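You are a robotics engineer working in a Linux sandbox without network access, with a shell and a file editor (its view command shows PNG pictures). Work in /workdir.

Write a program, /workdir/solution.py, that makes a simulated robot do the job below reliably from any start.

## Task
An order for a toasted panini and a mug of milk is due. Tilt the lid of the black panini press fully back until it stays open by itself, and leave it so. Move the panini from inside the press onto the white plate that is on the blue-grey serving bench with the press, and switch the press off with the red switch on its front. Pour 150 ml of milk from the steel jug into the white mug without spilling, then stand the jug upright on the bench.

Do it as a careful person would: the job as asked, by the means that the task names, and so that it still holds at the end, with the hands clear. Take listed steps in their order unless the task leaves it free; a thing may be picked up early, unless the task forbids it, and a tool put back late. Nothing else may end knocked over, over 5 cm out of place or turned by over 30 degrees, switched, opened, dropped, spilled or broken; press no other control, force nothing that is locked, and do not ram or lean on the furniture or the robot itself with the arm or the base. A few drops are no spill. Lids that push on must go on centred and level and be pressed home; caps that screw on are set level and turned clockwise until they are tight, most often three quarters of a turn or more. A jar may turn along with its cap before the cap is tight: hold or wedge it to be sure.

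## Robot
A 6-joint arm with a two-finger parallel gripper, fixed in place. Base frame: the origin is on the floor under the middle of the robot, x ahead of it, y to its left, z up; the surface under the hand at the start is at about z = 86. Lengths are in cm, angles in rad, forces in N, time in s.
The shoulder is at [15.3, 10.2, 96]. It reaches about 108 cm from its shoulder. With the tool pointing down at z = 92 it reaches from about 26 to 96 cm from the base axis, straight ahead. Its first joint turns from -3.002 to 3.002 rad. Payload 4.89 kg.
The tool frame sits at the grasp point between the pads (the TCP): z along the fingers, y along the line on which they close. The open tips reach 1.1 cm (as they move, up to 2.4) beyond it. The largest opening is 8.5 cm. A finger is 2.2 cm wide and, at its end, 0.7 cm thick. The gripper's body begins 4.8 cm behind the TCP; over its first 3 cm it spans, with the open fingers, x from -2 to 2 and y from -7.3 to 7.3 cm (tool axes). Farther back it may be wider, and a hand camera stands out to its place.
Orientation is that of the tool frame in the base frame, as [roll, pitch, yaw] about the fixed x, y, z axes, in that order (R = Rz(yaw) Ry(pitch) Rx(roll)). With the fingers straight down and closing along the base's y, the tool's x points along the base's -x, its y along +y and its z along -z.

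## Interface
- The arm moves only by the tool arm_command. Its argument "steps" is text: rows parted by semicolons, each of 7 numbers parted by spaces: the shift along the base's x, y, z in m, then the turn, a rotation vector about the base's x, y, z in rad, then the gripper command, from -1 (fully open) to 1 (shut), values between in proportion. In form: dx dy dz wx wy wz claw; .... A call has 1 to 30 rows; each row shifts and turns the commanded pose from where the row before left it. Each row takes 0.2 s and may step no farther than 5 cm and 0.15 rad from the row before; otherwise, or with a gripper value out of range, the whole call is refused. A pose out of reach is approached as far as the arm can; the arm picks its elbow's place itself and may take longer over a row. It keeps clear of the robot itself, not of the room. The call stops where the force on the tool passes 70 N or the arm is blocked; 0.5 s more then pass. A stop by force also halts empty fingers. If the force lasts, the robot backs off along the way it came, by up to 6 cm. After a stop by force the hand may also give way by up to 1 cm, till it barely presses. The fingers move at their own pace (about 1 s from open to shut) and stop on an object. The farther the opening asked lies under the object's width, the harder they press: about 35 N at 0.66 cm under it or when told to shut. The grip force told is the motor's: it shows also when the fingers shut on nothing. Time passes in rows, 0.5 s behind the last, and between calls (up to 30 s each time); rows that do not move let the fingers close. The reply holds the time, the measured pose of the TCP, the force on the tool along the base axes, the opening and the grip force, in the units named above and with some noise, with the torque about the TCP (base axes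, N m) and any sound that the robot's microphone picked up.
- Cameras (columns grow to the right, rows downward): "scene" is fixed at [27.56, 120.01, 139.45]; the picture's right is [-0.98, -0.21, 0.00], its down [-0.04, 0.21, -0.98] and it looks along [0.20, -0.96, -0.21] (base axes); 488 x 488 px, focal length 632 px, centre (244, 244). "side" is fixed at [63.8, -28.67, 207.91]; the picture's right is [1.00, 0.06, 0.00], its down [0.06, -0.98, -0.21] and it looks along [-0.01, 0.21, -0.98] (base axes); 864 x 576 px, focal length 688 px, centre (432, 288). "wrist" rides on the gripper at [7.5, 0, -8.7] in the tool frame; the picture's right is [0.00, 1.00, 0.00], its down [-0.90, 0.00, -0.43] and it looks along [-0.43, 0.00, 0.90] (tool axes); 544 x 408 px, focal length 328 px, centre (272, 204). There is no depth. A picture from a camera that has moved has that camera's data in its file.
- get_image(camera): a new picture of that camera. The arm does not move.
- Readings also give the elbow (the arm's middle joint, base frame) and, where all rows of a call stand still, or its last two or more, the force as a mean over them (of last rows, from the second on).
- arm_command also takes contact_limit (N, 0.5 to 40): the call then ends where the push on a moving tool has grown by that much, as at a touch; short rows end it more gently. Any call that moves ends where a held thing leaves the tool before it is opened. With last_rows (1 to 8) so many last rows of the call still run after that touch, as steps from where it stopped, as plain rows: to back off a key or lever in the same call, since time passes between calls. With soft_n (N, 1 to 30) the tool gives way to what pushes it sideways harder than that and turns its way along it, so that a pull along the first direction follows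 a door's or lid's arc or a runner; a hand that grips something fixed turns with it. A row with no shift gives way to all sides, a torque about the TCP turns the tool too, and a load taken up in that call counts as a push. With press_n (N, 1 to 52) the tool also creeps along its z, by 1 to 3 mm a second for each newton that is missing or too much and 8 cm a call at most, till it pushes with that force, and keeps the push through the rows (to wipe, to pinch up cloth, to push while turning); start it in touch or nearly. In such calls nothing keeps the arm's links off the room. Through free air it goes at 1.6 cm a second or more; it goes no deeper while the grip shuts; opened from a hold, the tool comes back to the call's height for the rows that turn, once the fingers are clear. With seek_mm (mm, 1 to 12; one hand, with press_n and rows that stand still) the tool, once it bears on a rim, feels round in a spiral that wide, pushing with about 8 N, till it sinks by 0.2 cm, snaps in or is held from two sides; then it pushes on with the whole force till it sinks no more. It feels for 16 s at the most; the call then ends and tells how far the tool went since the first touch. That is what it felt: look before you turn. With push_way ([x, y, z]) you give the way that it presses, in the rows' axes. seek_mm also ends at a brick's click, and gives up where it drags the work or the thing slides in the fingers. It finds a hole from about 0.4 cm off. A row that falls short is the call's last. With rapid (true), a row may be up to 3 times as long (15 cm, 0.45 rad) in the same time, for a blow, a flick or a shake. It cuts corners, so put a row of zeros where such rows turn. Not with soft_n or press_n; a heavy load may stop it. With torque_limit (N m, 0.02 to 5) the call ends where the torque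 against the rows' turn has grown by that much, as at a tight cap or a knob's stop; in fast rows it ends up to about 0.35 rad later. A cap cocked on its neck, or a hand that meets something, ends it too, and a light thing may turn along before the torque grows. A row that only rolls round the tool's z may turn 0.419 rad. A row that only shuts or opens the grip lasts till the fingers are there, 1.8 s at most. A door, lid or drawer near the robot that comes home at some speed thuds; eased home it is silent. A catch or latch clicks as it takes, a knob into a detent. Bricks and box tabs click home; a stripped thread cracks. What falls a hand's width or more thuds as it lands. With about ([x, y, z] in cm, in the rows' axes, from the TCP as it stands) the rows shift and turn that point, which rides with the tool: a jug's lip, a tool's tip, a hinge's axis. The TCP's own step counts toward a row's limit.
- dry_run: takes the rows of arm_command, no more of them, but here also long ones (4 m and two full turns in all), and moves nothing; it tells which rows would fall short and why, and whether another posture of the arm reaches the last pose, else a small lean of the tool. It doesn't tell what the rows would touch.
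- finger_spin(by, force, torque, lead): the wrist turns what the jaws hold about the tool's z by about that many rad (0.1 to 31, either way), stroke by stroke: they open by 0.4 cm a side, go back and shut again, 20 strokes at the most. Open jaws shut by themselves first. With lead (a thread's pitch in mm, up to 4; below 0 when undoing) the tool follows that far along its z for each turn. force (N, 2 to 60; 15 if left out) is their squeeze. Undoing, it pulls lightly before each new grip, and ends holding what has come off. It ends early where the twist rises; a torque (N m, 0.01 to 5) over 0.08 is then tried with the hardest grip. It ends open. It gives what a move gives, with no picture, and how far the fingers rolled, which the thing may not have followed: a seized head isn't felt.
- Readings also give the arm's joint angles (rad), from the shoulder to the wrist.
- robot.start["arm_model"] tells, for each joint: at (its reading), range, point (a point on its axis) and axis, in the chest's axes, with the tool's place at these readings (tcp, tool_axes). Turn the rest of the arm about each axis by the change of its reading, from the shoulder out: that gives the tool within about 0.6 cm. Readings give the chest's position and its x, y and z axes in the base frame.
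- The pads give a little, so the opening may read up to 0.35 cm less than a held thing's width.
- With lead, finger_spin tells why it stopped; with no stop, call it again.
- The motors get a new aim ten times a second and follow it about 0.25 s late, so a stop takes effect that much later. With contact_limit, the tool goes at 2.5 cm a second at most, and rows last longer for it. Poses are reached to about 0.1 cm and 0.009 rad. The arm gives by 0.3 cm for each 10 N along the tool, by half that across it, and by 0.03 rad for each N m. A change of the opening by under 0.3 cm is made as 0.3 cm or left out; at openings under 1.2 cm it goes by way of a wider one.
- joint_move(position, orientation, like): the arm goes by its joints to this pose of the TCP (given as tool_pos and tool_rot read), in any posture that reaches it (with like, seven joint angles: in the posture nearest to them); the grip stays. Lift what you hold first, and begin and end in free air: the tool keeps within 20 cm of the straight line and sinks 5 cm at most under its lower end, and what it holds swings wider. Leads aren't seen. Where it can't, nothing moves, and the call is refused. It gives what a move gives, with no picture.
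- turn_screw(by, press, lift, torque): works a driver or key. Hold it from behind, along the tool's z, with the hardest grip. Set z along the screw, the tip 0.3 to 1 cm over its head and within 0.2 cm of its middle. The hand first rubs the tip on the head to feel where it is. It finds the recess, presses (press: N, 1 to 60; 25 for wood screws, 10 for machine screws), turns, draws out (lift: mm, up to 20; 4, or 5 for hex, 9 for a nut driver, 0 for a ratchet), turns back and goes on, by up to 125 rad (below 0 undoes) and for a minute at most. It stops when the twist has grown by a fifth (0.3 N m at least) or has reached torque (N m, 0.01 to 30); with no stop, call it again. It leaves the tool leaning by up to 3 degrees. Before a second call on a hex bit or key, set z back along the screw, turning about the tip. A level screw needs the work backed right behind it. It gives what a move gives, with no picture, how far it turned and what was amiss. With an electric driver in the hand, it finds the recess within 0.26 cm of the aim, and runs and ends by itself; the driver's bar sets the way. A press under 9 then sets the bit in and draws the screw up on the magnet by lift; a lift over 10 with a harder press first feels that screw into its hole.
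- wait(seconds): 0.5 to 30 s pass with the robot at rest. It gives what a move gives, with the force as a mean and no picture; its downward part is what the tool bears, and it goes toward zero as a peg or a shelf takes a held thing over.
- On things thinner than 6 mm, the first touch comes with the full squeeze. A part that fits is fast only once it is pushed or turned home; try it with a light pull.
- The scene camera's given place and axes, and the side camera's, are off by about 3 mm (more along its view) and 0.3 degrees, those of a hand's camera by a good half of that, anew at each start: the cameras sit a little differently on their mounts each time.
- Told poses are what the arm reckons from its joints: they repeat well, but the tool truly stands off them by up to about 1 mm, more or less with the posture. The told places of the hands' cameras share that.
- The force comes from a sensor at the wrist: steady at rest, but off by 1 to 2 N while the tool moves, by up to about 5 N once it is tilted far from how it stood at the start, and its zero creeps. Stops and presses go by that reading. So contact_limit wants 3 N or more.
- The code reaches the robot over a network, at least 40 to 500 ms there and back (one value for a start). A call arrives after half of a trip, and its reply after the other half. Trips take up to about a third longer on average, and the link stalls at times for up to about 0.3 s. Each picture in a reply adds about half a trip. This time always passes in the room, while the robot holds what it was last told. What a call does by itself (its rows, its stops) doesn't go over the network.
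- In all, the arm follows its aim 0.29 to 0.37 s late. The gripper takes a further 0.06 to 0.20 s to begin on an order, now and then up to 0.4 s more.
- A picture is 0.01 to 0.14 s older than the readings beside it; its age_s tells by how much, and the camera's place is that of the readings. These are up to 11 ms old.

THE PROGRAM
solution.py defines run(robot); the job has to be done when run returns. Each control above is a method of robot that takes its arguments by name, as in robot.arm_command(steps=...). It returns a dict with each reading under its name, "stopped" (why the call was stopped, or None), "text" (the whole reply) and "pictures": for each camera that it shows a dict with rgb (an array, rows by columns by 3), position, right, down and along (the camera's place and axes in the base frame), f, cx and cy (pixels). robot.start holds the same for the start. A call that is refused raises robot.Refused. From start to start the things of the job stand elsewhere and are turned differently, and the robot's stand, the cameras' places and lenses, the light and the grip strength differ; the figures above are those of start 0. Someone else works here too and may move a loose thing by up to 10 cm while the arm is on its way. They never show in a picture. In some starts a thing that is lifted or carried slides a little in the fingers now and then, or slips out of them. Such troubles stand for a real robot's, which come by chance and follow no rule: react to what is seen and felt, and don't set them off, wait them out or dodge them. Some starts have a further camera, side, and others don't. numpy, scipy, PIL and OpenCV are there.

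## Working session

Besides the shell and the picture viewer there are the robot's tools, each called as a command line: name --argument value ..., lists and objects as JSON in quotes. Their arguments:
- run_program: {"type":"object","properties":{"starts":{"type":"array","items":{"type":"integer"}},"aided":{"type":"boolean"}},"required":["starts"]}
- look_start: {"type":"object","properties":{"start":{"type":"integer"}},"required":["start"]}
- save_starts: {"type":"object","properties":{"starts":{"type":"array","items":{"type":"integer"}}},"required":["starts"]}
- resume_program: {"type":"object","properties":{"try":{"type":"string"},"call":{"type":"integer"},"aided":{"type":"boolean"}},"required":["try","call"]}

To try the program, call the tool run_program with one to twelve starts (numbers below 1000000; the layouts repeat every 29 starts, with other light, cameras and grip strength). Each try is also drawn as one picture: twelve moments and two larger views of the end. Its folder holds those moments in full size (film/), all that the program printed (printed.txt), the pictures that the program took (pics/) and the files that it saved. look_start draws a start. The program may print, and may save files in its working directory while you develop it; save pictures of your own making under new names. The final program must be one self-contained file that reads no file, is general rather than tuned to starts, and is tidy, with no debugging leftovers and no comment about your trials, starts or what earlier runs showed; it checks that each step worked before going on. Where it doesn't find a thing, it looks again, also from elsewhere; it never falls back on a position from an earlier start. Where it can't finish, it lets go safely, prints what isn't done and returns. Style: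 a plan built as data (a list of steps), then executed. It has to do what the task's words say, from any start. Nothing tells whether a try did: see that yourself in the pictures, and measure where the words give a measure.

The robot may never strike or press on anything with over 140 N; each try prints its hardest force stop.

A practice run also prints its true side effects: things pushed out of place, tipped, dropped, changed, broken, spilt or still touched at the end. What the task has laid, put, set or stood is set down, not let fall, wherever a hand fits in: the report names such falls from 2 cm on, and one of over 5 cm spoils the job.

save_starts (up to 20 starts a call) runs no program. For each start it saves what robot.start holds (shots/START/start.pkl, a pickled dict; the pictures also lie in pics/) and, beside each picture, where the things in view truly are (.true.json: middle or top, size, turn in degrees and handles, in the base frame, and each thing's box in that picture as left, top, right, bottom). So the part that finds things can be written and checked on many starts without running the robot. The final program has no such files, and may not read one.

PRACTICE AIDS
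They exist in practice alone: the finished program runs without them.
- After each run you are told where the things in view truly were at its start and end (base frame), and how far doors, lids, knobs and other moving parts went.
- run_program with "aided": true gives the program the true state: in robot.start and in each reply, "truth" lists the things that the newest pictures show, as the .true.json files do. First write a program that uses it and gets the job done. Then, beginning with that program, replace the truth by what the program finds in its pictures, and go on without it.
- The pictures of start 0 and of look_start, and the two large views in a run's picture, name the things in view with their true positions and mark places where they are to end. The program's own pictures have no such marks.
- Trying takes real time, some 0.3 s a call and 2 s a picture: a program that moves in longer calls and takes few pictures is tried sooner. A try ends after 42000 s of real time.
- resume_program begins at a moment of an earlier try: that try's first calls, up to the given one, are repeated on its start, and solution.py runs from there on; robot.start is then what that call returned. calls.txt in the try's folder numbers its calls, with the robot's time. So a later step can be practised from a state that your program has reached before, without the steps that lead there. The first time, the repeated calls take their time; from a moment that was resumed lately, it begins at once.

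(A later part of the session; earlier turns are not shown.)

```bash
cd /workdir && cat src/e_job.py
```

```text
# ---------------------------------------------------------------- the job

def ring_of_balls(radius, height, size, count=12):
    return [[*(radius * heading(angle))[:2], height, size] for angle in np.arange(count) * 2 * np.pi / count]


# Balls that cover the things that are carried, each in its own frame.
LOADS = {
    None: np.zeros((0, 4)),
    'panini': np.array([[x, y, PANINI_HEIGHT / 2, PANINI_HEIGHT / 2]
                        for x in np.linspace(-11.6, 11.6, 9) for y in (-1.4, 1.4)]),
    'jug': np.array(ring_of_balls(3.8, 0.5, 0.5) + ring_of_balls(3.4, 4.0, 0.7) + ring_of_balls(3.0, 8.0, 0.6)
                    + [[-5.5, 0, 3.8, 0.9], [-7.2, 0, 5.5, 0.9], [-7.3, 0, 8.0, 0.9], [-5.5, 0, 9.0, 0.9]]),
}

# The tool in the frames of the things it takes. On the jug the fingers straddle the
# body and the rim wedges between their links, so that the jug cannot swing.
PANINI_GRIP = Pose([0.0, 0.0, 2.3], axes(-UP, [1, 0, 0]))
JUG_GRIP = Pose(JUG_HELD_AT * UP, axes([np.sin(20 * DEG), 0, -np.cos(20 * DEG)], [1, 0, 0]))

# Camera places (x, y, height over the bench) for looking over the bench.
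SURVEYS = (((47, -26, 47), (47, -1, 47), (47, 24, 47)),
           ((36, 36, 40), (56, 36, 40), (56, 12, 40), (36, 12, 40),
            (36, -12, 40), (56, -12, 40), (56, -36, 40), (36, -36, 40)))
# Shifts of the viewpoint when a thing does not show where it was.
AROUND = ((0, 0), (9, 0), (0, 9), (-9, 0), (0, -9))


class Job:
    """What is known of the scene, and the steps that change it."""

    def __init__(self, robot):
        self.robot = robot
        self.arm = Arm(robot)
        self.things = {}
        self.lid_up = False
        self.held = None
        self.grasp = Pose()
        self.switch_force = 14.0
        self.jug_home = self.seat = self.pour = None
        self.milk_at_first = self.in_jug = None
        self.in_mug = 0.0

    # -- getting about

    def blocks(self, without=()):
        """Obstacles on the bench."""
        known = {name: pose for name, pose in self.things.items() if name != self.held and name not in without}
        found = []
        if 'press' in known:
            press = known['press']
            found += [block(press, (-11.7, 0), 13.2, 15, 0, 7), block(press, (-10, 0), 35, 80, 0, 3.3),
                      block(press, (3, 0), 5, 15, 0, 38) if self.lid_up else block(press, (-15, 0), 15.5, 15, 0, 16)]
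        if 'plate' in known:
            found += [block(known['plate'], (0, 0), 0, 0, PLATE_RADIUS, PLATE_HEIGHT)]
        if 'panini' in known:
            top = known['panini'].pos[2] - BENCH + PANINI_HEIGHT
            found += [block(known['panini'], (0, 0), PANINI_LENGTH / 2 - 2, PANINI_WIDTH / 2 - 2, 2, top)]
        if 'mug' in known:
            found += [block(known['mug'], (0, 0), 0, 0, MUG_RADIUS, MUG_HEIGHT),
                      block(known['mug'], (MUG_HANDLE - 2.7, 0), 2, 0, 0.8, MUG_HEIGHT - 1)]
        if 'jug' in known:
            found += [block(known['jug'], (0, 0), 0, 0, JUG_RADIUS, JUG_HEIGHT),
                      block(known['jug'], (2.8 - JUG_HANDLE, 0), 2, 0, 0.8, JUG_HEIGHT - 1)]
        return found

    def load(self):
        return placed(self.grasp, LOADS[self.held])

    def holding_at(self, pose):
        """The tool pose that puts the held thing at a pose."""
        return pose @ self.grasp.inverse()

    def travel(self, goal):
        pace = (2.5, 0.09) if self.held else (4.5, 0.135)
        way = self.arm.route(goal, self.blocks(), self.load(), *pace)
        if way is None:
            raise Trouble('there is no free way to %s' % np.round(goal.pos))
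        self.arm.follow(way)

    def hand_is_empty(self):
        return self.arm.squeeze < 1.5 or self.arm.width < FULL_OPENING / 2

    def check_held(self):
        if self.hand_is_empty():
            raise Trouble('the %s slipped from the fingers' % self.held)

    def release(self):
        """Let go of what is held where it is, and draw the hand up."""
        pose = self.arm.pose @ self.grasp
        height = support_height(pose, self.things) if self.held == 'panini' else 0.0
        self.things[self.held] = standing(*pose.pos[:2], pose.yaw, height)
        self.held, self.grasp, self.pour = None, Pose(), None
        self.arm.grip(FULL_OPENING)
        self.arm.move(self.arm.pose.raised(2), step=0.7)
        self.arm.move(within_reach(self.arm.pose.raised(7)), step=2.5)

    # -- looking

    def look(self):
        return View(self.robot.get_image(camera='wrist')['pictures']['wrist'], self.arm.pose, self.arm.width,
                    self.held, self.grasp)

    def look_from(self, poses):
        """A view from the first of these poses that the arm can take, or None."""
        for pose in poses:
            if path_clearance([pose], self.blocks(), self.load()) > 1.5:
                self.travel(pose)
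                return self.look()
        return None

    def viewpoints(self, name, place):
        """Tool poses, best first, from which a thing at this place shows well."""
        if name == 'press':
            return [camera_pose(place + [-back, 0, height], place + [-22, 0, 6])
                    for back, height in ((38, 42), (42, 40), (46, 38))]
        if name == 'panini':
            yaw = self.things['panini'].yaw
            return [camera_pose(place + 6 * heading(yaw + flip) + [-back, 0, 29], place, -heading(yaw + flip))
                    for back in (0, 5, 10, 15) for flip in self.by_ease(yaw, place)]
        if self.held:
            rot = turn(z=(self.arm.pose @ self.grasp).yaw)
            offsets = [[-11, 0, 13.5]] if self.held == 'jug' else [[0, 8, 13], [0, -8, 13]]
            poses = [self.holding_at(Pose(place + rot @ offset, rot)) for offset in offsets]
            return sorted(poses, key=self.arm.pose.distance)
        height = 40 if name == 'plate' else 30
        return [camera_pose(place + [back, 0, height], place + [1.5, 0, 6]) for back in (0, 4, -4)]

    def by_ease(self, yaw, place):
        """The two ways round (0, pi) of a hand along this yaw, the less twisted first."""
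        inward = np.arctan2(-place[1], ARM_ROOT[0] - place[0])
        return sorted((0.0, np.pi), key=lambda flip: abs(wrapped(yaw + flip - inward - 0.2)))

    def spot(self, name, view, reach):
        """Look for a thing in one view, within reach of its last place; keeps and returns what is found."""
        found = FINDERS[name]([view], self.things[name], reach, self.things)
        if found is not None:
            self.things[name] = found
        return found

    def locate(self, name):
        """Find a thing anew from close by: where it was, else around there, else anywhere."""
        missed = 0
        for _ in range(12):
            last = self.things[name]
            view = self.look_from(self.viewpoints(name, last.pos + [*AROUND[missed], 0]))
            found = view and self.spot(name, view, 14.0)
            if found and not missed and found.distance(last) < 1.5:
                return found
            missed = 0 if found else missed + 1
            if missed == len(AROUND):
                if self.held or name == 'panini':
                    break
                del self.things[name]
                self.survey()
                missed = 0
        raise Trouble('the %s was not found' % name)

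    def survey(self):
        """Look over the bench until the press, the plate, the mug and the jug are known."""
        if self.arm.pose.pos[2] < BENCH + 30:
            self.arm.move(self.arm.pose.raised(min(15.0, BENCH + 30 - self.arm.pose.pos[2])))
        self.arm.opening = 0.0
        for places, far_end in zip(SURVEYS, (standing(105, -5), standing(95, -15))):
            if self.arm.pose.pos[1] > 0:
                places = places[::-1]
            views = [self.look_from([camera_pose(BENCH * UP + place, [*place[:2], BENCH])]) for place in places]
            views = [view for view in views if view]
            for name in ('plate', 'mug', 'jug'):
                if name not in self.things:
                    self.note(name, FINDERS[name](views, standing(45, 0), 55.0, self.things))
            if 'press' not in self.things:
                view = self.look_from(self.viewpoints('press', far_end.pos))
                self.note('press', view and find_press([view], far_end, 20.0, self.things))
            missing = [name for name in ('press', 'plate', 'mug', 'jug') if name not in self.things]
            if not missing:
                self.arm.opening = FULL_OPENING
                return
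        raise Trouble('not found: ' + ', '.join(missing))

    def note(self, name, pose):
        if pose is not None:
            self.things[name] = pose

    # -- the lid

    def at_bar(self, angle, pitch):
        """Tool pose with the lid's bar between the fingers, the hand pitched down by `pitch`."""
        press = self.things['press']
        along = np.clip(press.inverse()(ARM_ROOT)[1], -4, 4)
        place = HINGE + [-BAR_REACH * np.cos(angle), along, BAR_REACH * np.sin(angle)]
        return press @ Pose(place, axes([np.cos(pitch), 0, -np.sin(pitch)], [0, -1, 0]))

    def lid_arc(self):
        """Tool poses that lead the bar up and over, flattening the hand as its reach runs out."""
        poses, pitch = [], 45 * DEG
        for degrees in [*range(17, 60, 3), *np.arange(60, 100.1, 1.25)]:
            pitch = min(pitch, np.interp(degrees, [60, 78, 88, 100], [45, 40, 35, 22]) * DEG)
            while pitch > 10 * DEG and reachable(self.at_bar(degrees * DEG, pitch)) is None:
                pitch -= DEG
            if pitch <= 10 * DEG:
                break
            poses.append(self.at_bar(degrees * DEG, pitch))
        return poses

    def open_lid(self):
        self.arm.opening = 0.0
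        self.locate('press')
        start, arc = self.at_bar(BAR_SHUT, 45 * DEG), self.lid_arc()
        self.arm.opening = 4.6
        self.travel(start @ Pose([0, 0, -9]))
        self.arm.move(start @ Pose([0, 0, -4.5]))
        if self.arm.feel(start, 8):
            self.arm.move(start @ Pose([0, 0, -9]))
            raise Trouble("the fingers did not get round the lid's bar")
        # The bar rides loosely between the fingers; a firm grip would drag the press.
        self.arm.grip(2 * BAR_RADIUS + 0.7)
        if self.arm.send(self.arm.steps_through(arc)):
            reached = int(np.argmin([np.linalg.norm(pose.pos - self.arm.pose.pos) for pose in arc]))
            self.arm.follow(arc[reached::-1] + [start, start @ Pose([0, 0, -9])])
            raise Trouble('the lid stuck on its way up')
        self.arm.wait(1)
        self.arm.move(arc[-1] @ Pose([0, 0, -8]), step=2)
        self.lid_up = True
        self.arm.opening = FULL_OPENING

    def lid_is_open(self):
        press = self.things['press']
        for back in (40, 45):
            view = self.look_from([camera_pose(press([-back, 0, 40]), press([-6, 0, 12]))])
            if view and (lid_angle(view, press) or 0.0) > 92 * DEG:
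                return True
        self.lid_up = False
        return False

    # -- the panini

    def take_panini(self):
        if 'panini' not in self.things:
            self.things['panini'] = self.things['press'] @ Pose(GRILL_MIDDLE, turn(z=np.pi / 2))
        panini = self.locate('panini')
        grips = [panini @ Pose(rot=turn(z=flip)) for flip in self.by_ease(panini.yaw, panini.pos)]
        grips = [pose for pose in grips if path_clearance([pose @ PANINI_GRIP], self.blocks(['panini', 'plate'])) > -1]
        if not grips:
            raise Trouble('the panini lies where the hand cannot take it')
        panini = self.things['panini'] = grips[0]
        grip = panini @ PANINI_GRIP
        self.travel(within_reach(grip.raised(8)))
        seen = self.spot('panini', self.look(), 6.0)
        if seen is None or seen.distance(panini) > 1.5:
            raise Trouble('the panini has moved')
        self.arm.move(grip.raised(3))
        if self.arm.feel(grip, 4, step=0.5) and self.arm.pose.pos[2] > grip.pos[2] + 1:
            self.arm.move(within_reach(grip.raised(8)))
            raise Trouble('the fingers came down on something')
        self.squeeze_gently()
        self.held, self.grasp = 'panini', self.arm.pose.inverse() @ panini
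        self.arm.move(self.arm.pose.raised(3), step=0.8)
        self.check_held()

    def squeeze_gently(self):
        """Close on the panini just enough to carry it."""
        for opening in PANINI_WIDTH - np.arange(0.15, 1.0, 0.1):
            self.arm.grip(opening + 0.6)
            self.arm.grip(opening)
            self.arm.wait(0.5)
            if self.arm.squeeze > 4.0:
                return
        raise Trouble('the fingers did not find the panini')

    def on_plate(self):
        """The panini's pose on the plate that leaves the most room and needs the least turn."""
        plate, now = self.things['plate'], (self.arm.pose @ self.grasp).yaw
        others = self.blocks(['plate', 'press'])

        def merit(pose):
            if reachable(self.holding_at(pose)) is None or reachable(self.holding_at(pose.raised(12))) is None:
                return -np.inf
            room = path_clearance([self.holding_at(pose)], others, self.load())
            spare = clearance(placed(pose, LOADS['panini']), self.blocks(['plate']))
            return min(room, 3) * 4 + min(spare, 12) - 2 * abs(wrapped(pose.yaw - now))

        return max((Pose(plate.pos + 1.8 * UP, turn(z=now + k * 15 * DEG)) for k in range(-8, 9)), key=merit)

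    def put_panini(self):
        for _ in range(4):
            goal = self.holding_at(self.on_plate())
            self.travel(goal.raised(11))
            self.check_held()
            self.locate('plate')
            if self.holding_at(self.on_plate()).distance(goal) > 1.5:
                continue
            plate = self.things['plate']
            goal = self.holding_at(self.on_plate())
            self.arm.move(goal.raised(3), step=2)
            self.check_held()
            seen = self.spot('plate', self.look(), 4.0)
            if seen is not None and seen.distance(plate) < 1.0:
                break
            self.arm.move(goal.raised(11), step=2)
        else:
            raise Trouble('the plate did not stay where it was seen')
        for _ in range(3):
            if not self.arm.feel(goal.raised(-1.2), 3) or self.arm.pose.pos[2] < goal.pos[2] + 0.5:
                break
        self.release()

    def serve_panini(self):
        if self.held != 'panini':
            self.locate('plate')
            self.take_panini()
        self.put_panini()

    def panini_is_served(self):
        panini = self.locate('panini')
        plate = self.spot('plate', self.look(), 14.0) or self.locate('plate')
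        return panini.distance(plate) < 3.5

    # -- the switch

    def see_switch(self):
        """The rocker's pose, and whether the lamp beside it is lit."""
        press = self.things['press']
        for back, side in ((14, 0), (19, 0), (14, -5), (14, 5)):
            view = self.look_from([camera_pose(press(LAMP + [-back, side, 24]), press(LAMP + [-1, side, 0]))])
            rocker, lit = find_switch(view, press) if view else (None, False)
            if rocker:
                return rocker, lit
        raise Trouble('the switch was not found')

    def switch_off(self):
        rocker, lit = self.see_switch()
        if not lit:
            return
        rot = axes([np.sin(22 * DEG), 0, -np.cos(22 * DEG)], [-1, 0, 0])
        tip = rot @ [-1.1, 0, 2.4]
        before, pressed = (rocker @ Pose([x, 0, 0.6] - tip, rot) for x in (-2.0, 0.9))
        self.arm.opening = 0.0
        self.travel(before.raised(12))
        self.arm.move(before.raised(2), step=3)
        self.arm.move(before, step=1)
        self.arm.feel(pressed, self.switch_force, step=0.15)
        self.switch_force = min(1.45 * self.switch_force, 40.0)
        self.arm.move(before, step=1)
        self.arm.move(before.raised(12), step=3)
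        self.arm.opening = FULL_OPENING

    def press_is_off(self):
        return not self.see_switch()[1]

    # -- the jug

    def measure(self, vessel, least, most):
        """Millilitres in the standing jug or mug, from slanted looks at its inner wall."""
        pose = self.locate(vessel)
        mouth = pose.pos + INSIDE[vessel][0, -1] * UP
        poses = [camera_pose(mouth - 8.5 * heading(way) + 13.6 * UP, mouth - 1.5 * UP, heading(way))
                 for way in np.arctan2(pose.pos[1], pose.pos[0]) + np.array([-145, -55, 35, 125]) * DEG]
        views = [self.look_from([pose]) for pose in poses]
        amount = milk_in(vessel, [view for view in views if view], pose, least, most)
        if amount is None:
            raise Trouble('the level in the %s could not be seen' % vessel)
        return amount

    def take_jug(self):
        jug = self.things['jug']
        # The body is round, so the hand may sit a little askew where its last joint needs that.
        for skew in (0, 4, -4, 8, -8, 12, -12):
            offset = Pose(rot=turn(z=skew * DEG)) @ JUG_GRIP
            if path_clearance([(jug @ offset).raised(h) for h in (8, 4, 0)], self.blocks(['jug'])) > 0.3:
                break
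        else:
            raise Trouble('the jug stands where the hand cannot take it')
        self.travel((jug @ offset).raised(8))
        seen = self.spot('jug', self.look(), 3.0)
        if seen is None or seen.distance(jug) > 0.8:
            raise Trouble('the jug has moved')
        jug = self.things['jug'] = Pose(seen.pos, jug.rot)
        grip = jug @ offset
        self.arm.move(grip.raised(6), step=2)
        touched = self.arm.feel(grip.raised(1), 3, step=0.5) or self.arm.feel(grip.raised(-0.7), 3, step=0.25)
        if not touched or self.arm.pose.pos[2] > grip.pos[2] + 0.15:
            self.arm.move(grip.raised(8), step=2)
            raise Trouble('the fingers did not settle round the jug')
        self.arm.grip(0.0)
        self.held, self.grasp, self.jug_home = 'jug', self.arm.pose.inverse() @ jug, jug
        self.seat = None if self.hand_is_empty() else jug_in_hand(self.look(), self.grasp, loose=False)
        if self.seat is None:
            self.release()
            raise Trouble('the jug does not sit in the hand as it should')
        self.arm.move(self.arm.pose.raised(2.2), step=0.6)

    def jug_has_slid(self, view):
        """Whether the jug has shifted in the fingers; if so, the grasp is corrected."""
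        self.check_held()
        seat = jug_in_hand(view, self.seat, loose=True)
        if seat is None:
            return True
        if np.linalg.norm(seat(JUG_LIP) - self.seat(JUG_LIP)) < 0.25:
            return False
        self.grasp, self.seat = seat @ self.seat.inverse() @ self.grasp, seat
        return True

    def carries(self, start, goal):
        """(cost, poses) of the ways on which the upright jug might be carried, cheapest first."""
        along = (goal.pos - start.pos) * [1, 1, 0]
        across = np.cross(UP, along) / max(np.linalg.norm(along), 1e-6)
        short = wrapped(goal.yaw - start.yaw)
        options = [(1.5 * height + abs(bulge) / 4 + max(0.0, -bulge * across[0]) / 2 + 2 * abs(spin), height, bulge, spin)
                   for height in (2.0, 4.5, 7.0, 12.5) for bulge in (0, 7, -7, 14, -14)
                   for spin in (short, short - np.sign(short) * 2 * np.pi)]
        for cost, height, bulge, spin in sorted(options):
            count = int(max(np.hypot(np.linalg.norm(along), 2.4 * bulge) / 1.6, abs(spin) / 0.07)) + 4
            shares = np.linspace(0, 1, count + 1)
            shares = shares - np.sin(2 * np.pi * shares) / (4 * np.pi)
            way = [standing(*(start.pos + k * along + bulge * np.sin(np.pi * k) * across)[:2], start.yaw + k * spin, height)
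                   for k in shares]
            yield cost, line(start, way[0], 1.2) + way[1:] + line(way[-1], goal, 1.2)

    def plan_carry(self, goal, budget=np.inf):
        """Cost and tool poses of the best free way for the jug to a pose."""
        start, blocks, load = self.arm.pose @ self.grasp, self.blocks(), self.load()
        ends = [path_clearance([self.holding_at(pose)], blocks, load) for pose in (start, goal)]
        wanted = min(2.0, *ends) - 0.4
        for cost, way in self.carries(start, goal):
            if cost >= budget:
                break
            poses = [self.holding_at(pose) for pose in way]
            if path_clearance(poses[::2] + poses[-1:], blocks, load) >= wanted > -np.inf:
                return cost, poses
        return np.inf, None

    def plan_pour(self, ready, last):
        """The best way to pour up to the tilt `last`, and the tool poses that lead to its start."""
        mug, blocks, load = self.things['mug'], self.blocks(), self.load()
        toward = np.arctan2(*(mug.pos - (self.arm.pose @ self.grasp).pos)[1::-1])
        best = (np.inf, None)
        for aside in sorted(np.arange(-180, 180, 10) * DEG, key=abs):
            for lift in (2.0, 4.5, 7.0):
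                pour = Pour(mug, toward + aside, lift, ready)
                poses = [self.holding_at(pour.jug_at(tilt)) for tilt in np.linspace(0, last, 16)]
                if path_clearance(poses, blocks, load) < 0.4:
                    continue
                room = path_clearance(poses, self.blocks(['mug']), load)
                handle = abs(wrapped(pour.direction + np.pi - mug.yaw))
                overhang = max(0.0, min(mug.pos[0], self.jug_home.pos[0]) - pour.jug_at(0).pos[0])
                cost = 1.5 * lift + 2 * abs(aside) + overhang + 4 * max(0.0, 2.5 - room) + 20 * max(0.0, 1.2 - handle)
                more, way = self.plan_carry(pour.jug_at(0), best[0] - cost)
                if cost + more < best[0]:
                    best = (cost + more, (pour, way))
        if best[1] is None:
            raise Trouble('there is no free way to pour into the mug')
        return best[1]

    def mug_is_in_place(self):
        """With the jug beside or over the mug, see that both are where they should be."""
        view, mug = self.look(), self.things['mug']
        if self.jug_has_slid(view):
            raise Trouble('the jug has slid in the fingers')
        seen = self.spot('mug', view, 3.0)
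        return seen is not None and seen.distance(mug) < 0.8

    def tilt_jug(self, goal, rate):
        """Tilt the jug along the planned pour, by `rate` for each row."""
        rot = (self.arm.pose @ self.grasp).rot
        now = np.arctan2(rot[:, 2] @ heading(self.pour.direction), rot[2, 2])
        tilts = np.linspace(now, goal, int(abs(goal - now) / rate) + 2)
        self.arm.follow([self.holding_at(self.pour.jug_at(tilt)) for tilt in tilts[1:]], step=1.2)

    def bring_jug_over_mug(self, ready, last):
        """Bring the lip over the mug with no milk running yet, following the mug if that has been moved."""
        for _ in range(4):
            pour, way = self.plan_pour(ready, last)
            self.arm.follow(way)
            if self.mug_is_in_place():
                self.pour = pour._replace(mug=self.things['mug'])
                self.tilt_jug(ready, 2 * DEG)
                if self.mug_is_in_place():
                    return
                self.right_jug()
            self.locate('mug')
        raise Trouble('the mug did not stay where it was seen')

    def right_jug(self):
        """Tilt the jug back from a pour until it is upright."""
        if (self.arm.pose @ self.grasp).rot[2, 2] < np.cos(self.pour.ready + 2 * DEG):
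            self.tilt_jug(self.pour.ready, 1.5 * DEG)
            self.jug_has_slid(self.look())
        self.tilt_jug(0.0, 2 * DEG)
        self.pour = None

    def place_for_jug(self):
        """Where the jug came from or, if something stands there now, a free place near it; and the way there."""
        home, mug = self.jug_home, self.things['mug']
        shifts = [reach * heading(angle) for reach in (4, 8, 12) for angle in around(8)]
        places = [home] + [home.shifted(shift) for shift in shifts
                           if shift[0] > 0 and shift[1] * (mug.pos[1] - home.pos[1]) > 0]
        for place in places:
            if place is home or clearance(placed(place, LOADS['jug']), self.blocks(['press'])) > 1.5:
                if path_clearance([self.holding_at(place.raised(h)) for h in (0, 8)], self.blocks(['press'])) > 0.2:
                    way = self.plan_carry(place.raised(2.2))[1]
                    if way is not None:
                        return place, way
        raise Trouble('there is no free place for the jug')

    def stand_jug(self):
        if self.held != 'jug':
            return
        if self.pour:
            self.right_jug()
        self.jug_has_slid(self.look())
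        place, way = self.place_for_jug()
        self.arm.follow(way)
        if self.jug_has_slid(self.look()):
            self.arm.move(self.holding_at(place.raised(2)), step=1, swing_step=0.04)
        for depth in (0.8, 1.6):
            if self.arm.feel(self.holding_at(place.raised(-depth)), 4, step=0.25):
                break
        self.release()

    def jug_stands(self):
        return self.held is None and self.locate('jug') is not None

    def gauge_milk(self):
        """Bring up to date how much the jug holds and how much has gone into the mug."""
        if self.milk_at_first is None:
            self.milk_at_first = self.in_jug = self.measure('jug', MILK_ML - 20, 330.0)
        elif self.in_jug is None:
            in_jug = self.measure('jug', self.milk_at_first - MILK_ML - 40, self.milk_at_first - self.in_mug + 15)
            gone = self.milk_at_first - in_jug
            self.in_mug = max(gone, 0.0) if gone < 30 else (gone + self.measure('mug', gone - 25, gone + 25)) / 2
            self.in_jug = in_jug

    def pour_milk(self):
        if self.milk_is_poured():
            return
        self.locate('mug')
        self.locate('jug')
        onset = tilt_that_leaves(self.in_jug)
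        last = tilt_that_leaves(self.in_jug - (MILK_ML - self.in_mug))
        self.take_jug()
        self.bring_jug_over_mug(min(onset - 8 * DEG, 48 * DEG), last + 2 * DEG)
        self.in_jug = None
        if onset - 8 * DEG > self.pour.ready + 2 * DEG:
            self.tilt_jug(onset - 8 * DEG, 2 * DEG)
        self.tilt_jug(last, DEG)
        self.arm.wait(3)
        self.stand_jug()

    def milk_is_poured(self):
        self.stand_jug()
        self.gauge_milk()
        return self.in_mug > MILK_ML - MILK_SHORTFALL

    # -- ending and starting over

    def recover(self):
        """After trouble, draw back from what has slipped, and stand the jug down to take it anew."""
        if self.held:
            self.arm.wait(1.5)
            if self.hand_is_empty():
                self.release()
            self.stand_jug()

    def let_go(self):
        """Lower whatever is still held until it rests, and let go of it."""
        if self.held:
            if self.pour:
                self.right_jug()
            height = (self.arm.pose @ self.grasp).pos[2] - BENCH
            self.arm.feel(self.arm.pose.raised(-height - 1), 4, step=0.5)
            self.release()
        self.withdraw()

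    def withdraw(self):
        self.travel(camera_pose(np.array([46.0, 0.0, BENCH + 45]), [46.0, 0.0, BENCH]))


Step = namedtuple('Step', 'what act check tries')

PLAN = [
    Step('find the things on the bench', Job.survey, None, 2),
    Step('tilt the lid fully back', Job.open_lid, Job.lid_is_open, 3),
    Step('move the panini onto the plate', Job.serve_panini, Job.panini_is_served, 6),
    Step('switch the press off', Job.switch_off, Job.press_is_off, 4),
    Step('pour the milk into the mug', Job.pour_milk, Job.milk_is_poured, 14),
    Step('stand the jug on the bench', Job.stand_jug, Job.jug_stands, 2),
    Step('take the hand clear', Job.withdraw, None, 2),
]


def succeeds(job, what, *actions):
    """Run the actions in turn; tells whether they all ran without trouble and no check failed."""
    try:
        return all(action(job) in (None, True) for action in actions if action)
    except (Trouble, job.robot.Refused) as trouble:
        print('%s: %s' % (what, trouble))
        return False


def attempt(job, step):
    """Do a step until its check passes; tells whether it did."""
    for _ in range(step.tries):
        if succeeds(job, step.what, step.act, step.check):
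            return True
        succeeds(job, 'recover', Job.recover)
    return False


def run(robot):
    job = Job(robot)
    for index, step in enumerate(PLAN):
        if not attempt(job, step):
            succeeds(job, 'let go', Job.let_go)
            print('NOT DONE: ' + '; '.join(later.what for later in PLAN[index:]))
            return
        print('done: ' + step.what)
    print('The mug holds about %.0f ml.' % job.in_mug)
```

```bash
cd /workdir && cat dev/hook.py dev/env.py dev/logs.py build.sh; ls runs dev
```

```text
# ======== development only
import pickle, sys, time
TRUTH={}; LOG=[]
def true_pose(name,T=None):
    T=TRUTH if T is None else T
    t=T.get({'press':'panini press lid','plate':'side plate','mug':'mug','jug':'steel milk jug','panini':'cheese panini'}[name])
    if t is None: return None
    if name=='press': return standing(*t['pivot'][:2])
    yaw=t['yaw']*DEG; c=np.array(t['centre'],float)
    if name=='plate': return standing(*c[:2])
    if name=='panini': return Pose(c-1.85*UP,turn(z=yaw+np.pi/2))
    c=c-1.9*heading(yaw)
    return standing(*c[:2],yaw+(np.pi if name=='jug' else 0))
class Spy:
    def __init__(s,r): s._r=r; s.start=r.start; s.Refused=r.Refused; s._see(r.start); s.clock=0
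    def _see(s,rep):
        for t in rep.get('truth') or []: TRUTH[t['name']]=t
    def __getattr__(s,n):
        f=getattr(s._r,n)
        def g(**k):
            rep=f(**k); s._see(rep); s.clock=rep.get('clock',s.clock)
            if rep.get('heard'): print('   heard',rep['heard'],s.clock)
            if rep.get('stopped') and 'contact_limit' not in k: print('   stop',s.clock,rep['stopped'][:100],rep['tool_pos'],rep['force'])
            if 'short' in rep.get('text','') and n=='arm_command': print('   SHORT',s.clock,rep['text'][:300])
            return rep
        return g
_look=Job.look
def look(self):
    f=sys._getframe(1); names=[]
    while f and f.f_code.co_name not in ('attempt','run','succeeds','<genexpr>'):
        n=f.f_code.co_name
        if n=='locate': n+=':'+f.f_locals['name']
        if n=='measure': n+=':'+f.f_locals['vessel']
        if n not in('look_from','<listcomp>','g','_meas'): names.append(n)
        f=f.f_back
    pic=self.robot.get_image(camera='wrist')['pictures']['wrist']
    keep={k:TRUTH[k] for k in ('panini press lid','side plate','mug','steel milk jug','cheese panini','panini press switch') if k in TRUTH}
    LOG.append(dict(tag='<'.join(names),P=pic,p=self.arm.pose.pos,R=self.arm.pose.rot,width=self.arm.width,held=self.held,grasp=(self.grasp.pos,self.grasp.rot),truth=keep,clock=self.robot.clock,
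                    things={k:(v.pos,v.rot) for k,v in self.things.items()},squeeze=self.arm.squeeze))
    with open('log.pkl','ab') as o: pickle.dump(LOG.pop(),o)
    return View(pic,self.arm.pose,self.arm.width,self.held,self.grasp)
Job.look=look
def _trace(cls,name,show=lambda self,r:''):
    f=getattr(cls,name)
    def g(self,*a,**k):
        r=f(self,*a,**k); print('  ',name,self.robot.clock,show(self,r)); return r
    setattr(cls,name,g)
_trace(Job,'squeeze_gently',lambda s,r:(round(s.arm.opening,2),s.arm.width,s.arm.squeeze))
_m=Job.measure
def _meas(self,v,a,b):
    r=_m(self,v,a,b); print('   measure',v,round(r,1),self.robot.clock); return r
Job.measure=_meas
_sl=Job.jug_has_slid
def _slid(self,view):
    old=self.seat; r=_sl(self,view)
    if r:
        d=old.inverse()@self.seat; print('   slid',self.robot.clock,self.arm.width,(d([0,0,7])-[0,0,7]).round(2),(Rotation.from_matrix(d.rot).as_rotvec()/DEG).round(0))
    return r
Job.jug_has_slid=_slid
_tj=Job.tilt_jug
def _tilt(self,goal,rate):
    _tj(self,goal,rate)
    if rate==DEG: print('   poured to',round(goal/DEG,1),self.robot.clock,self.arm.width,self.arm.squeeze)
Job.tilt_jug=_tilt
_run=run
def run(robot):
    _run(Spy(robot))
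import sys,glob,os,re,time
sys.path.insert(0,'/workdir/dev'); os.chdir('/workdir')
from logs import load,mont
for _f in ['src/a_head.py','src/b_arm.py','src/c_milk.py']+(['src/d_vision.py'] if os.path.exists('src/d_vision.py') else []): exec(compile(open(_f).read(),_f,'exec'))
exec(open('dev/hook.py').read().split('class Spy')[0])
def runs(*pre): return [os.path.basename(r) for p in pre for r in sorted(glob.glob(f'runs/{p}_*')) if os.path.exists(r+'/log.pkl')]
def entries(pat,*pre):
    for r in runs(*pre):
        for i,l in enumerate(load(r)):
            if re.search(pat,l['tag']): l['name']=f'{r[:3]}_{r[9:]}:{i}'; yield l
def view(l): return View(l['P'],Pose(l['p'],l['R']),l['width'],l['held'],Pose(*l['grasp']))
def proj(P,X):
    d=np.asarray(X,float)-P['position']; z=d@P['along']
    return np.stack([P['cx']+P['f']*(d@P['right'])/z,P['cy']+P['f']*(d@P['down'])/z],-1)-.5
def rect(P,pose,half,s=20,gain=1.):
    g=np.arange(-half,half,1/s); X=pose(np.stack(np.broadcast_arrays(g[None,:],-g[:,None],0.),-1))
    uv=proj(P,X).astype(np.float32); return np.clip(cv2.remap(P['rgb'][...,::-1].copy(),uv[...,0],uv[...,1],cv2.INTER_CUBIC)*gain,0,255).astype(np.uint8)
def save(ims,cols,w=None,lab=None,name='a'): cv2.imwrite(f'view/{name}.png',mont(ims,cols,w,lab))
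def draw(l,pts,z=1,im=None,col=(0,255,0)):
    if im is None: im=cv2.resize(l['P']['rgb'][...,::-1].copy(),None,fx=z,fy=z,interpolation=cv2.INTER_CUBIC)
    for u,v in (proj(l['P'],pts).reshape(-1,2)+.5)*z-.5:
        if abs(u)<5000 and abs(v)<5000: cv2.circle(im,(int(round(u)),int(round(v))),1,col,-1)
    return im
import pickle,cv2,numpy as np,sys
sys.path.insert(0,'/workdir')
from mont import mont
def load(run):
    out=[]
    with open(f'/workdir/runs/{run}/log.pkl','rb') as f:
        while True:
            try: out.append(pickle.load(f))
            except EOFError: break
    return out[0] if isinstance(out[0],list) else out
if __name__=='__main__':
    import re
    runs=sys.argv[1].split(','); sel=sys.argv[2]; cols=int(sys.argv[3]); w=int(sys.argv[4]); ims=[]; lab=[]
    for r in runs:
        L=load(r)
        idx=eval(sel) if sel[0] in '[r' and not sel.startswith('read') else [i for i,l in enumerate(L) if re.search(sel,l['tag'])]
        for i in idx: ims.append(L[i]['P']['rgb'][...,::-1]); lab.append(f"{r[9:]}:{i} {L[i]['tag'][:30]}")
    cv2.imwrite('/workdir/view/'+(sys.argv[5] if len(sys.argv)>5 else 'a')+'.png',mont(ims,cols,w,lab))
#!/bin/sh
cd /workdir; cat src/a_head.py src/b_arm.py src/c_milk.py src/d_vision.py src/e_job.py "$@" > solution.py; python3 -m py_compile solution.py && wc -l solution.py
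dev:
base.py
collect.py
e1.py
e10.py
e11.py
e2.py
e3.py
e4.py
e5.py
e6.py
e7.py
e8.py
e9.py
env.py
hook.py
kin.py
layouts.pkl
logs.py
mock.py
stub_vision.py
t_find.py
t_hand.py
t_level.py
t_lid.py
t_press.py
t_press2.py
t_rim.py
t_wall.py

runs:
003_start0
004_start0
005_start0
006_start1
006_start21
006_start4
007_start0
008_start0
009_start0
009_start22
010_start0
011_start0
012_start0
013_start0
014_start1
014_start23
014_start28
014_start4
015_start29
015_start37
015_start40
015_start42
015_start47
015_start48
015_start50
015_start53
```

```bash
cd /workdir && sed -i 's/self.seat(JUG_LIP)) < 0.25:/self.seat(JUG_LIP)) < 0.35:/' src/e_job.py && ./build.sh dev/hook.py
```

```text
1389 solution.py
```

run_program --starts '[0,1]'

```text
start 0: the program ran to its end; ended at 477 s after 228 calls; force stops 0; side effects: none; picture: runs/016_start0/film.png
truly, at the start (base frame, cm): panini press lid middle [90.4, -2.0, 97.9], turned to 11.5 degrees (shut 0.0, open 100.0); cheese panini middle [88.0, -2.0, 93.6], turned 0.0 degrees; side plate middle [41.2, -28.4, 87.0], turned 139.0 degrees; panini press switch middle [77.9, -13.0, 88.7], turned to 7.0 degrees (shut -7.0, open 7.0); steel milk jug middle [41.7, 26.3, 91.5], turned -33.0 degrees; mug middle [33.7, -6.2, 90.7], turned 98.0 degrees; serving bench top [70.0, -53.3, 86.0], turned -90.0 degrees
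truly, at the end (base frame, cm): panini press lid middle [107.8, -2.0, 106.1], turned to 100.0 degrees (shut 0.0, open 100.0); cheese panini middle [41.3, -28.4, 89.7], turned -29.0 degrees; side plate middle [41.2, -28.4, 87.0], turned 139.0 degrees; panini press switch middle [77.9, -13.0, 88.8], turned to -7.0 degrees (shut -7.0, open 7.0); steel milk jug middle [41.7, 26.7, 91.5], turned -32.0 degrees; mug middle [33.7, -6.2, 90.7], turned 98.0 degrees; tongs middle [64.0, -3.6, 87.5], turned -90.0 degrees; loyalty card middle [61.5, -25.5, 86.0], turned -87.0 degrees
truly, parts that move: panini press lid turns from 0 (shut) to 100 (open) degrees: 11.5 at the start, 11.5 to 100 on the way, 100 at the end; panini press switch turns from -7 (shut) to 7 (open) degrees: 7 at the start, -7 to 7 on the way, -7 at the end; spray bottle trigger turns from 0 (shut) to 20 (open) degrees: -0 at the start, -0 to -0 on the way, -0 at the end
done: find the things on the bench
done: tilt the lid fully back
move the panini onto the plate: the fingers came down on something
   squeeze_gently 81.1 (np.float64(6.05), 6.23, 6.3)
done: move the panini onto the plate
   heard click 115.7
done: switch the press off
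   measure jug 205.3 139.3
   poured to 75.8 183.2 7.75 32.3
   measure jug 68.5 229.3
   measure mug 129.9 251.1
   poured to 76.3 291.8 7.75 31.8
   measure jug 62.1 337.8
   measure mug 135.7 359.5
   poured to 76.3 401.0 7.75 33.3
   measure jug 58.6 447.3
   measure mug 137.6 468.9
done: pour the milk into the mug
done: stand the jug on the bench
done: take the hand clear
The mug holds about 142 ml.

start 1: the program ran to its end; ended at 737 s after 346 calls; force stops 0; side effects: none; picture: runs/016_start1/film.png
truly, at the start (base frame, cm): panini press lid middle [90.4, -7.0, 97.9], turned to 11.5 degrees (shut 0.0, open 100.0); cheese panini middle [88.0, -7.0, 93.6], turned 0.0 degrees; side plate middle [38.5, -29.1, 87.0], turned -95.0 degrees; panini press switch middle [77.9, -18.0, 88.7], turned to 7.0 degrees (shut -7.0, open 7.0); steel milk jug middle [38.9, 15.4, 91.5], turned -145.0 degrees; mug middle [50.5, -0.5, 90.7], turned 57.0 degrees; serving bench top [70.0, -58.3, 86.0], turned -90.0 degrees
truly, at the end (base frame, cm): panini press lid middle [107.9, -7.0, 106.1], turned to 100.0 degrees (shut 0.0, open 100.0); cheese panini middle [38.5, -29.0, 89.7], turned 1.0 degrees; side plate middle [38.5, -29.1, 87.0], turned -95.0 degrees; panini press switch middle [78.0, -18.1, 88.8], turned to -7.0 degrees (shut -7.0, open 7.0); steel milk jug middle [45.9, 19.8, 91.5], turned 174.0 degrees; mug middle [51.9, -0.2, 90.7], turned 57.0 degrees; serving bench top [70.0, -58.3, 86.0], turned -90.0 degrees; tongs middle [64.0, -8.6, 87.5], turned -90.0 degrees
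truly, parts that move: panini press lid turns from 0 (shut) to 100 (open) degrees: 11.5 at the start, 11.5 to 100 on the way, 100 at the end; panini press switch turns from -7 (shut) to 7 (open) degrees: 7 at the start, -7 to 7 on the way, -7 at the end
done: find the things on the bench
done: tilt the lid fully back
   squeeze_gently 66.9 (np.float64(6.05), 6.24, 6.0)
done: move the panini onto the plate
   heard click 104.2
done: switch the press off
   measure jug 204.3 127.0
   slid 162.3 7.6 [ 0. -0.  0.] [0. 0. 0.]
pour the milk into the mug: the jug has slid in the fingers
   slid 170.3 7.56 [ 0. -0.  0.] [0. 0. 0.]
   slid 176.1 7.56 [ 0. -0.  0.] [0. 0. 0.]
   poured to 75.9 229.0 7.64 34.9
   slid 243.3 7.64 [-0.    0.   -0.31] [0. 1. 0.]
   measure jug 69.7 275.2
   measure mug 121.3 295.6
   poured to 77.0 336.3 7.76 34.2
   measure jug 60.9 383.2
   measure mug 131.2 403.5
   poured to 76.9 443.9 7.76 34.5
   measure jug 57.4 490.9
   measure mug 133.4 511.5
   poured to 77.0 552.4 7.76 34.6
   slid 571.4 7.68 [ 0.   -0.   -0.37] [ 0.  3. -3.]
   measure jug 57.4 601.4
   measure mug 135.7 621.7
   poured to 76.8 662.1 7.76 31.0
   measure jug 55.0 709.2
   measure mug 136.3 729.5
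done: pour the milk into the mug
done: stand the jug on the bench
done: take the hand clear
The mug holds about 143 ml.
```

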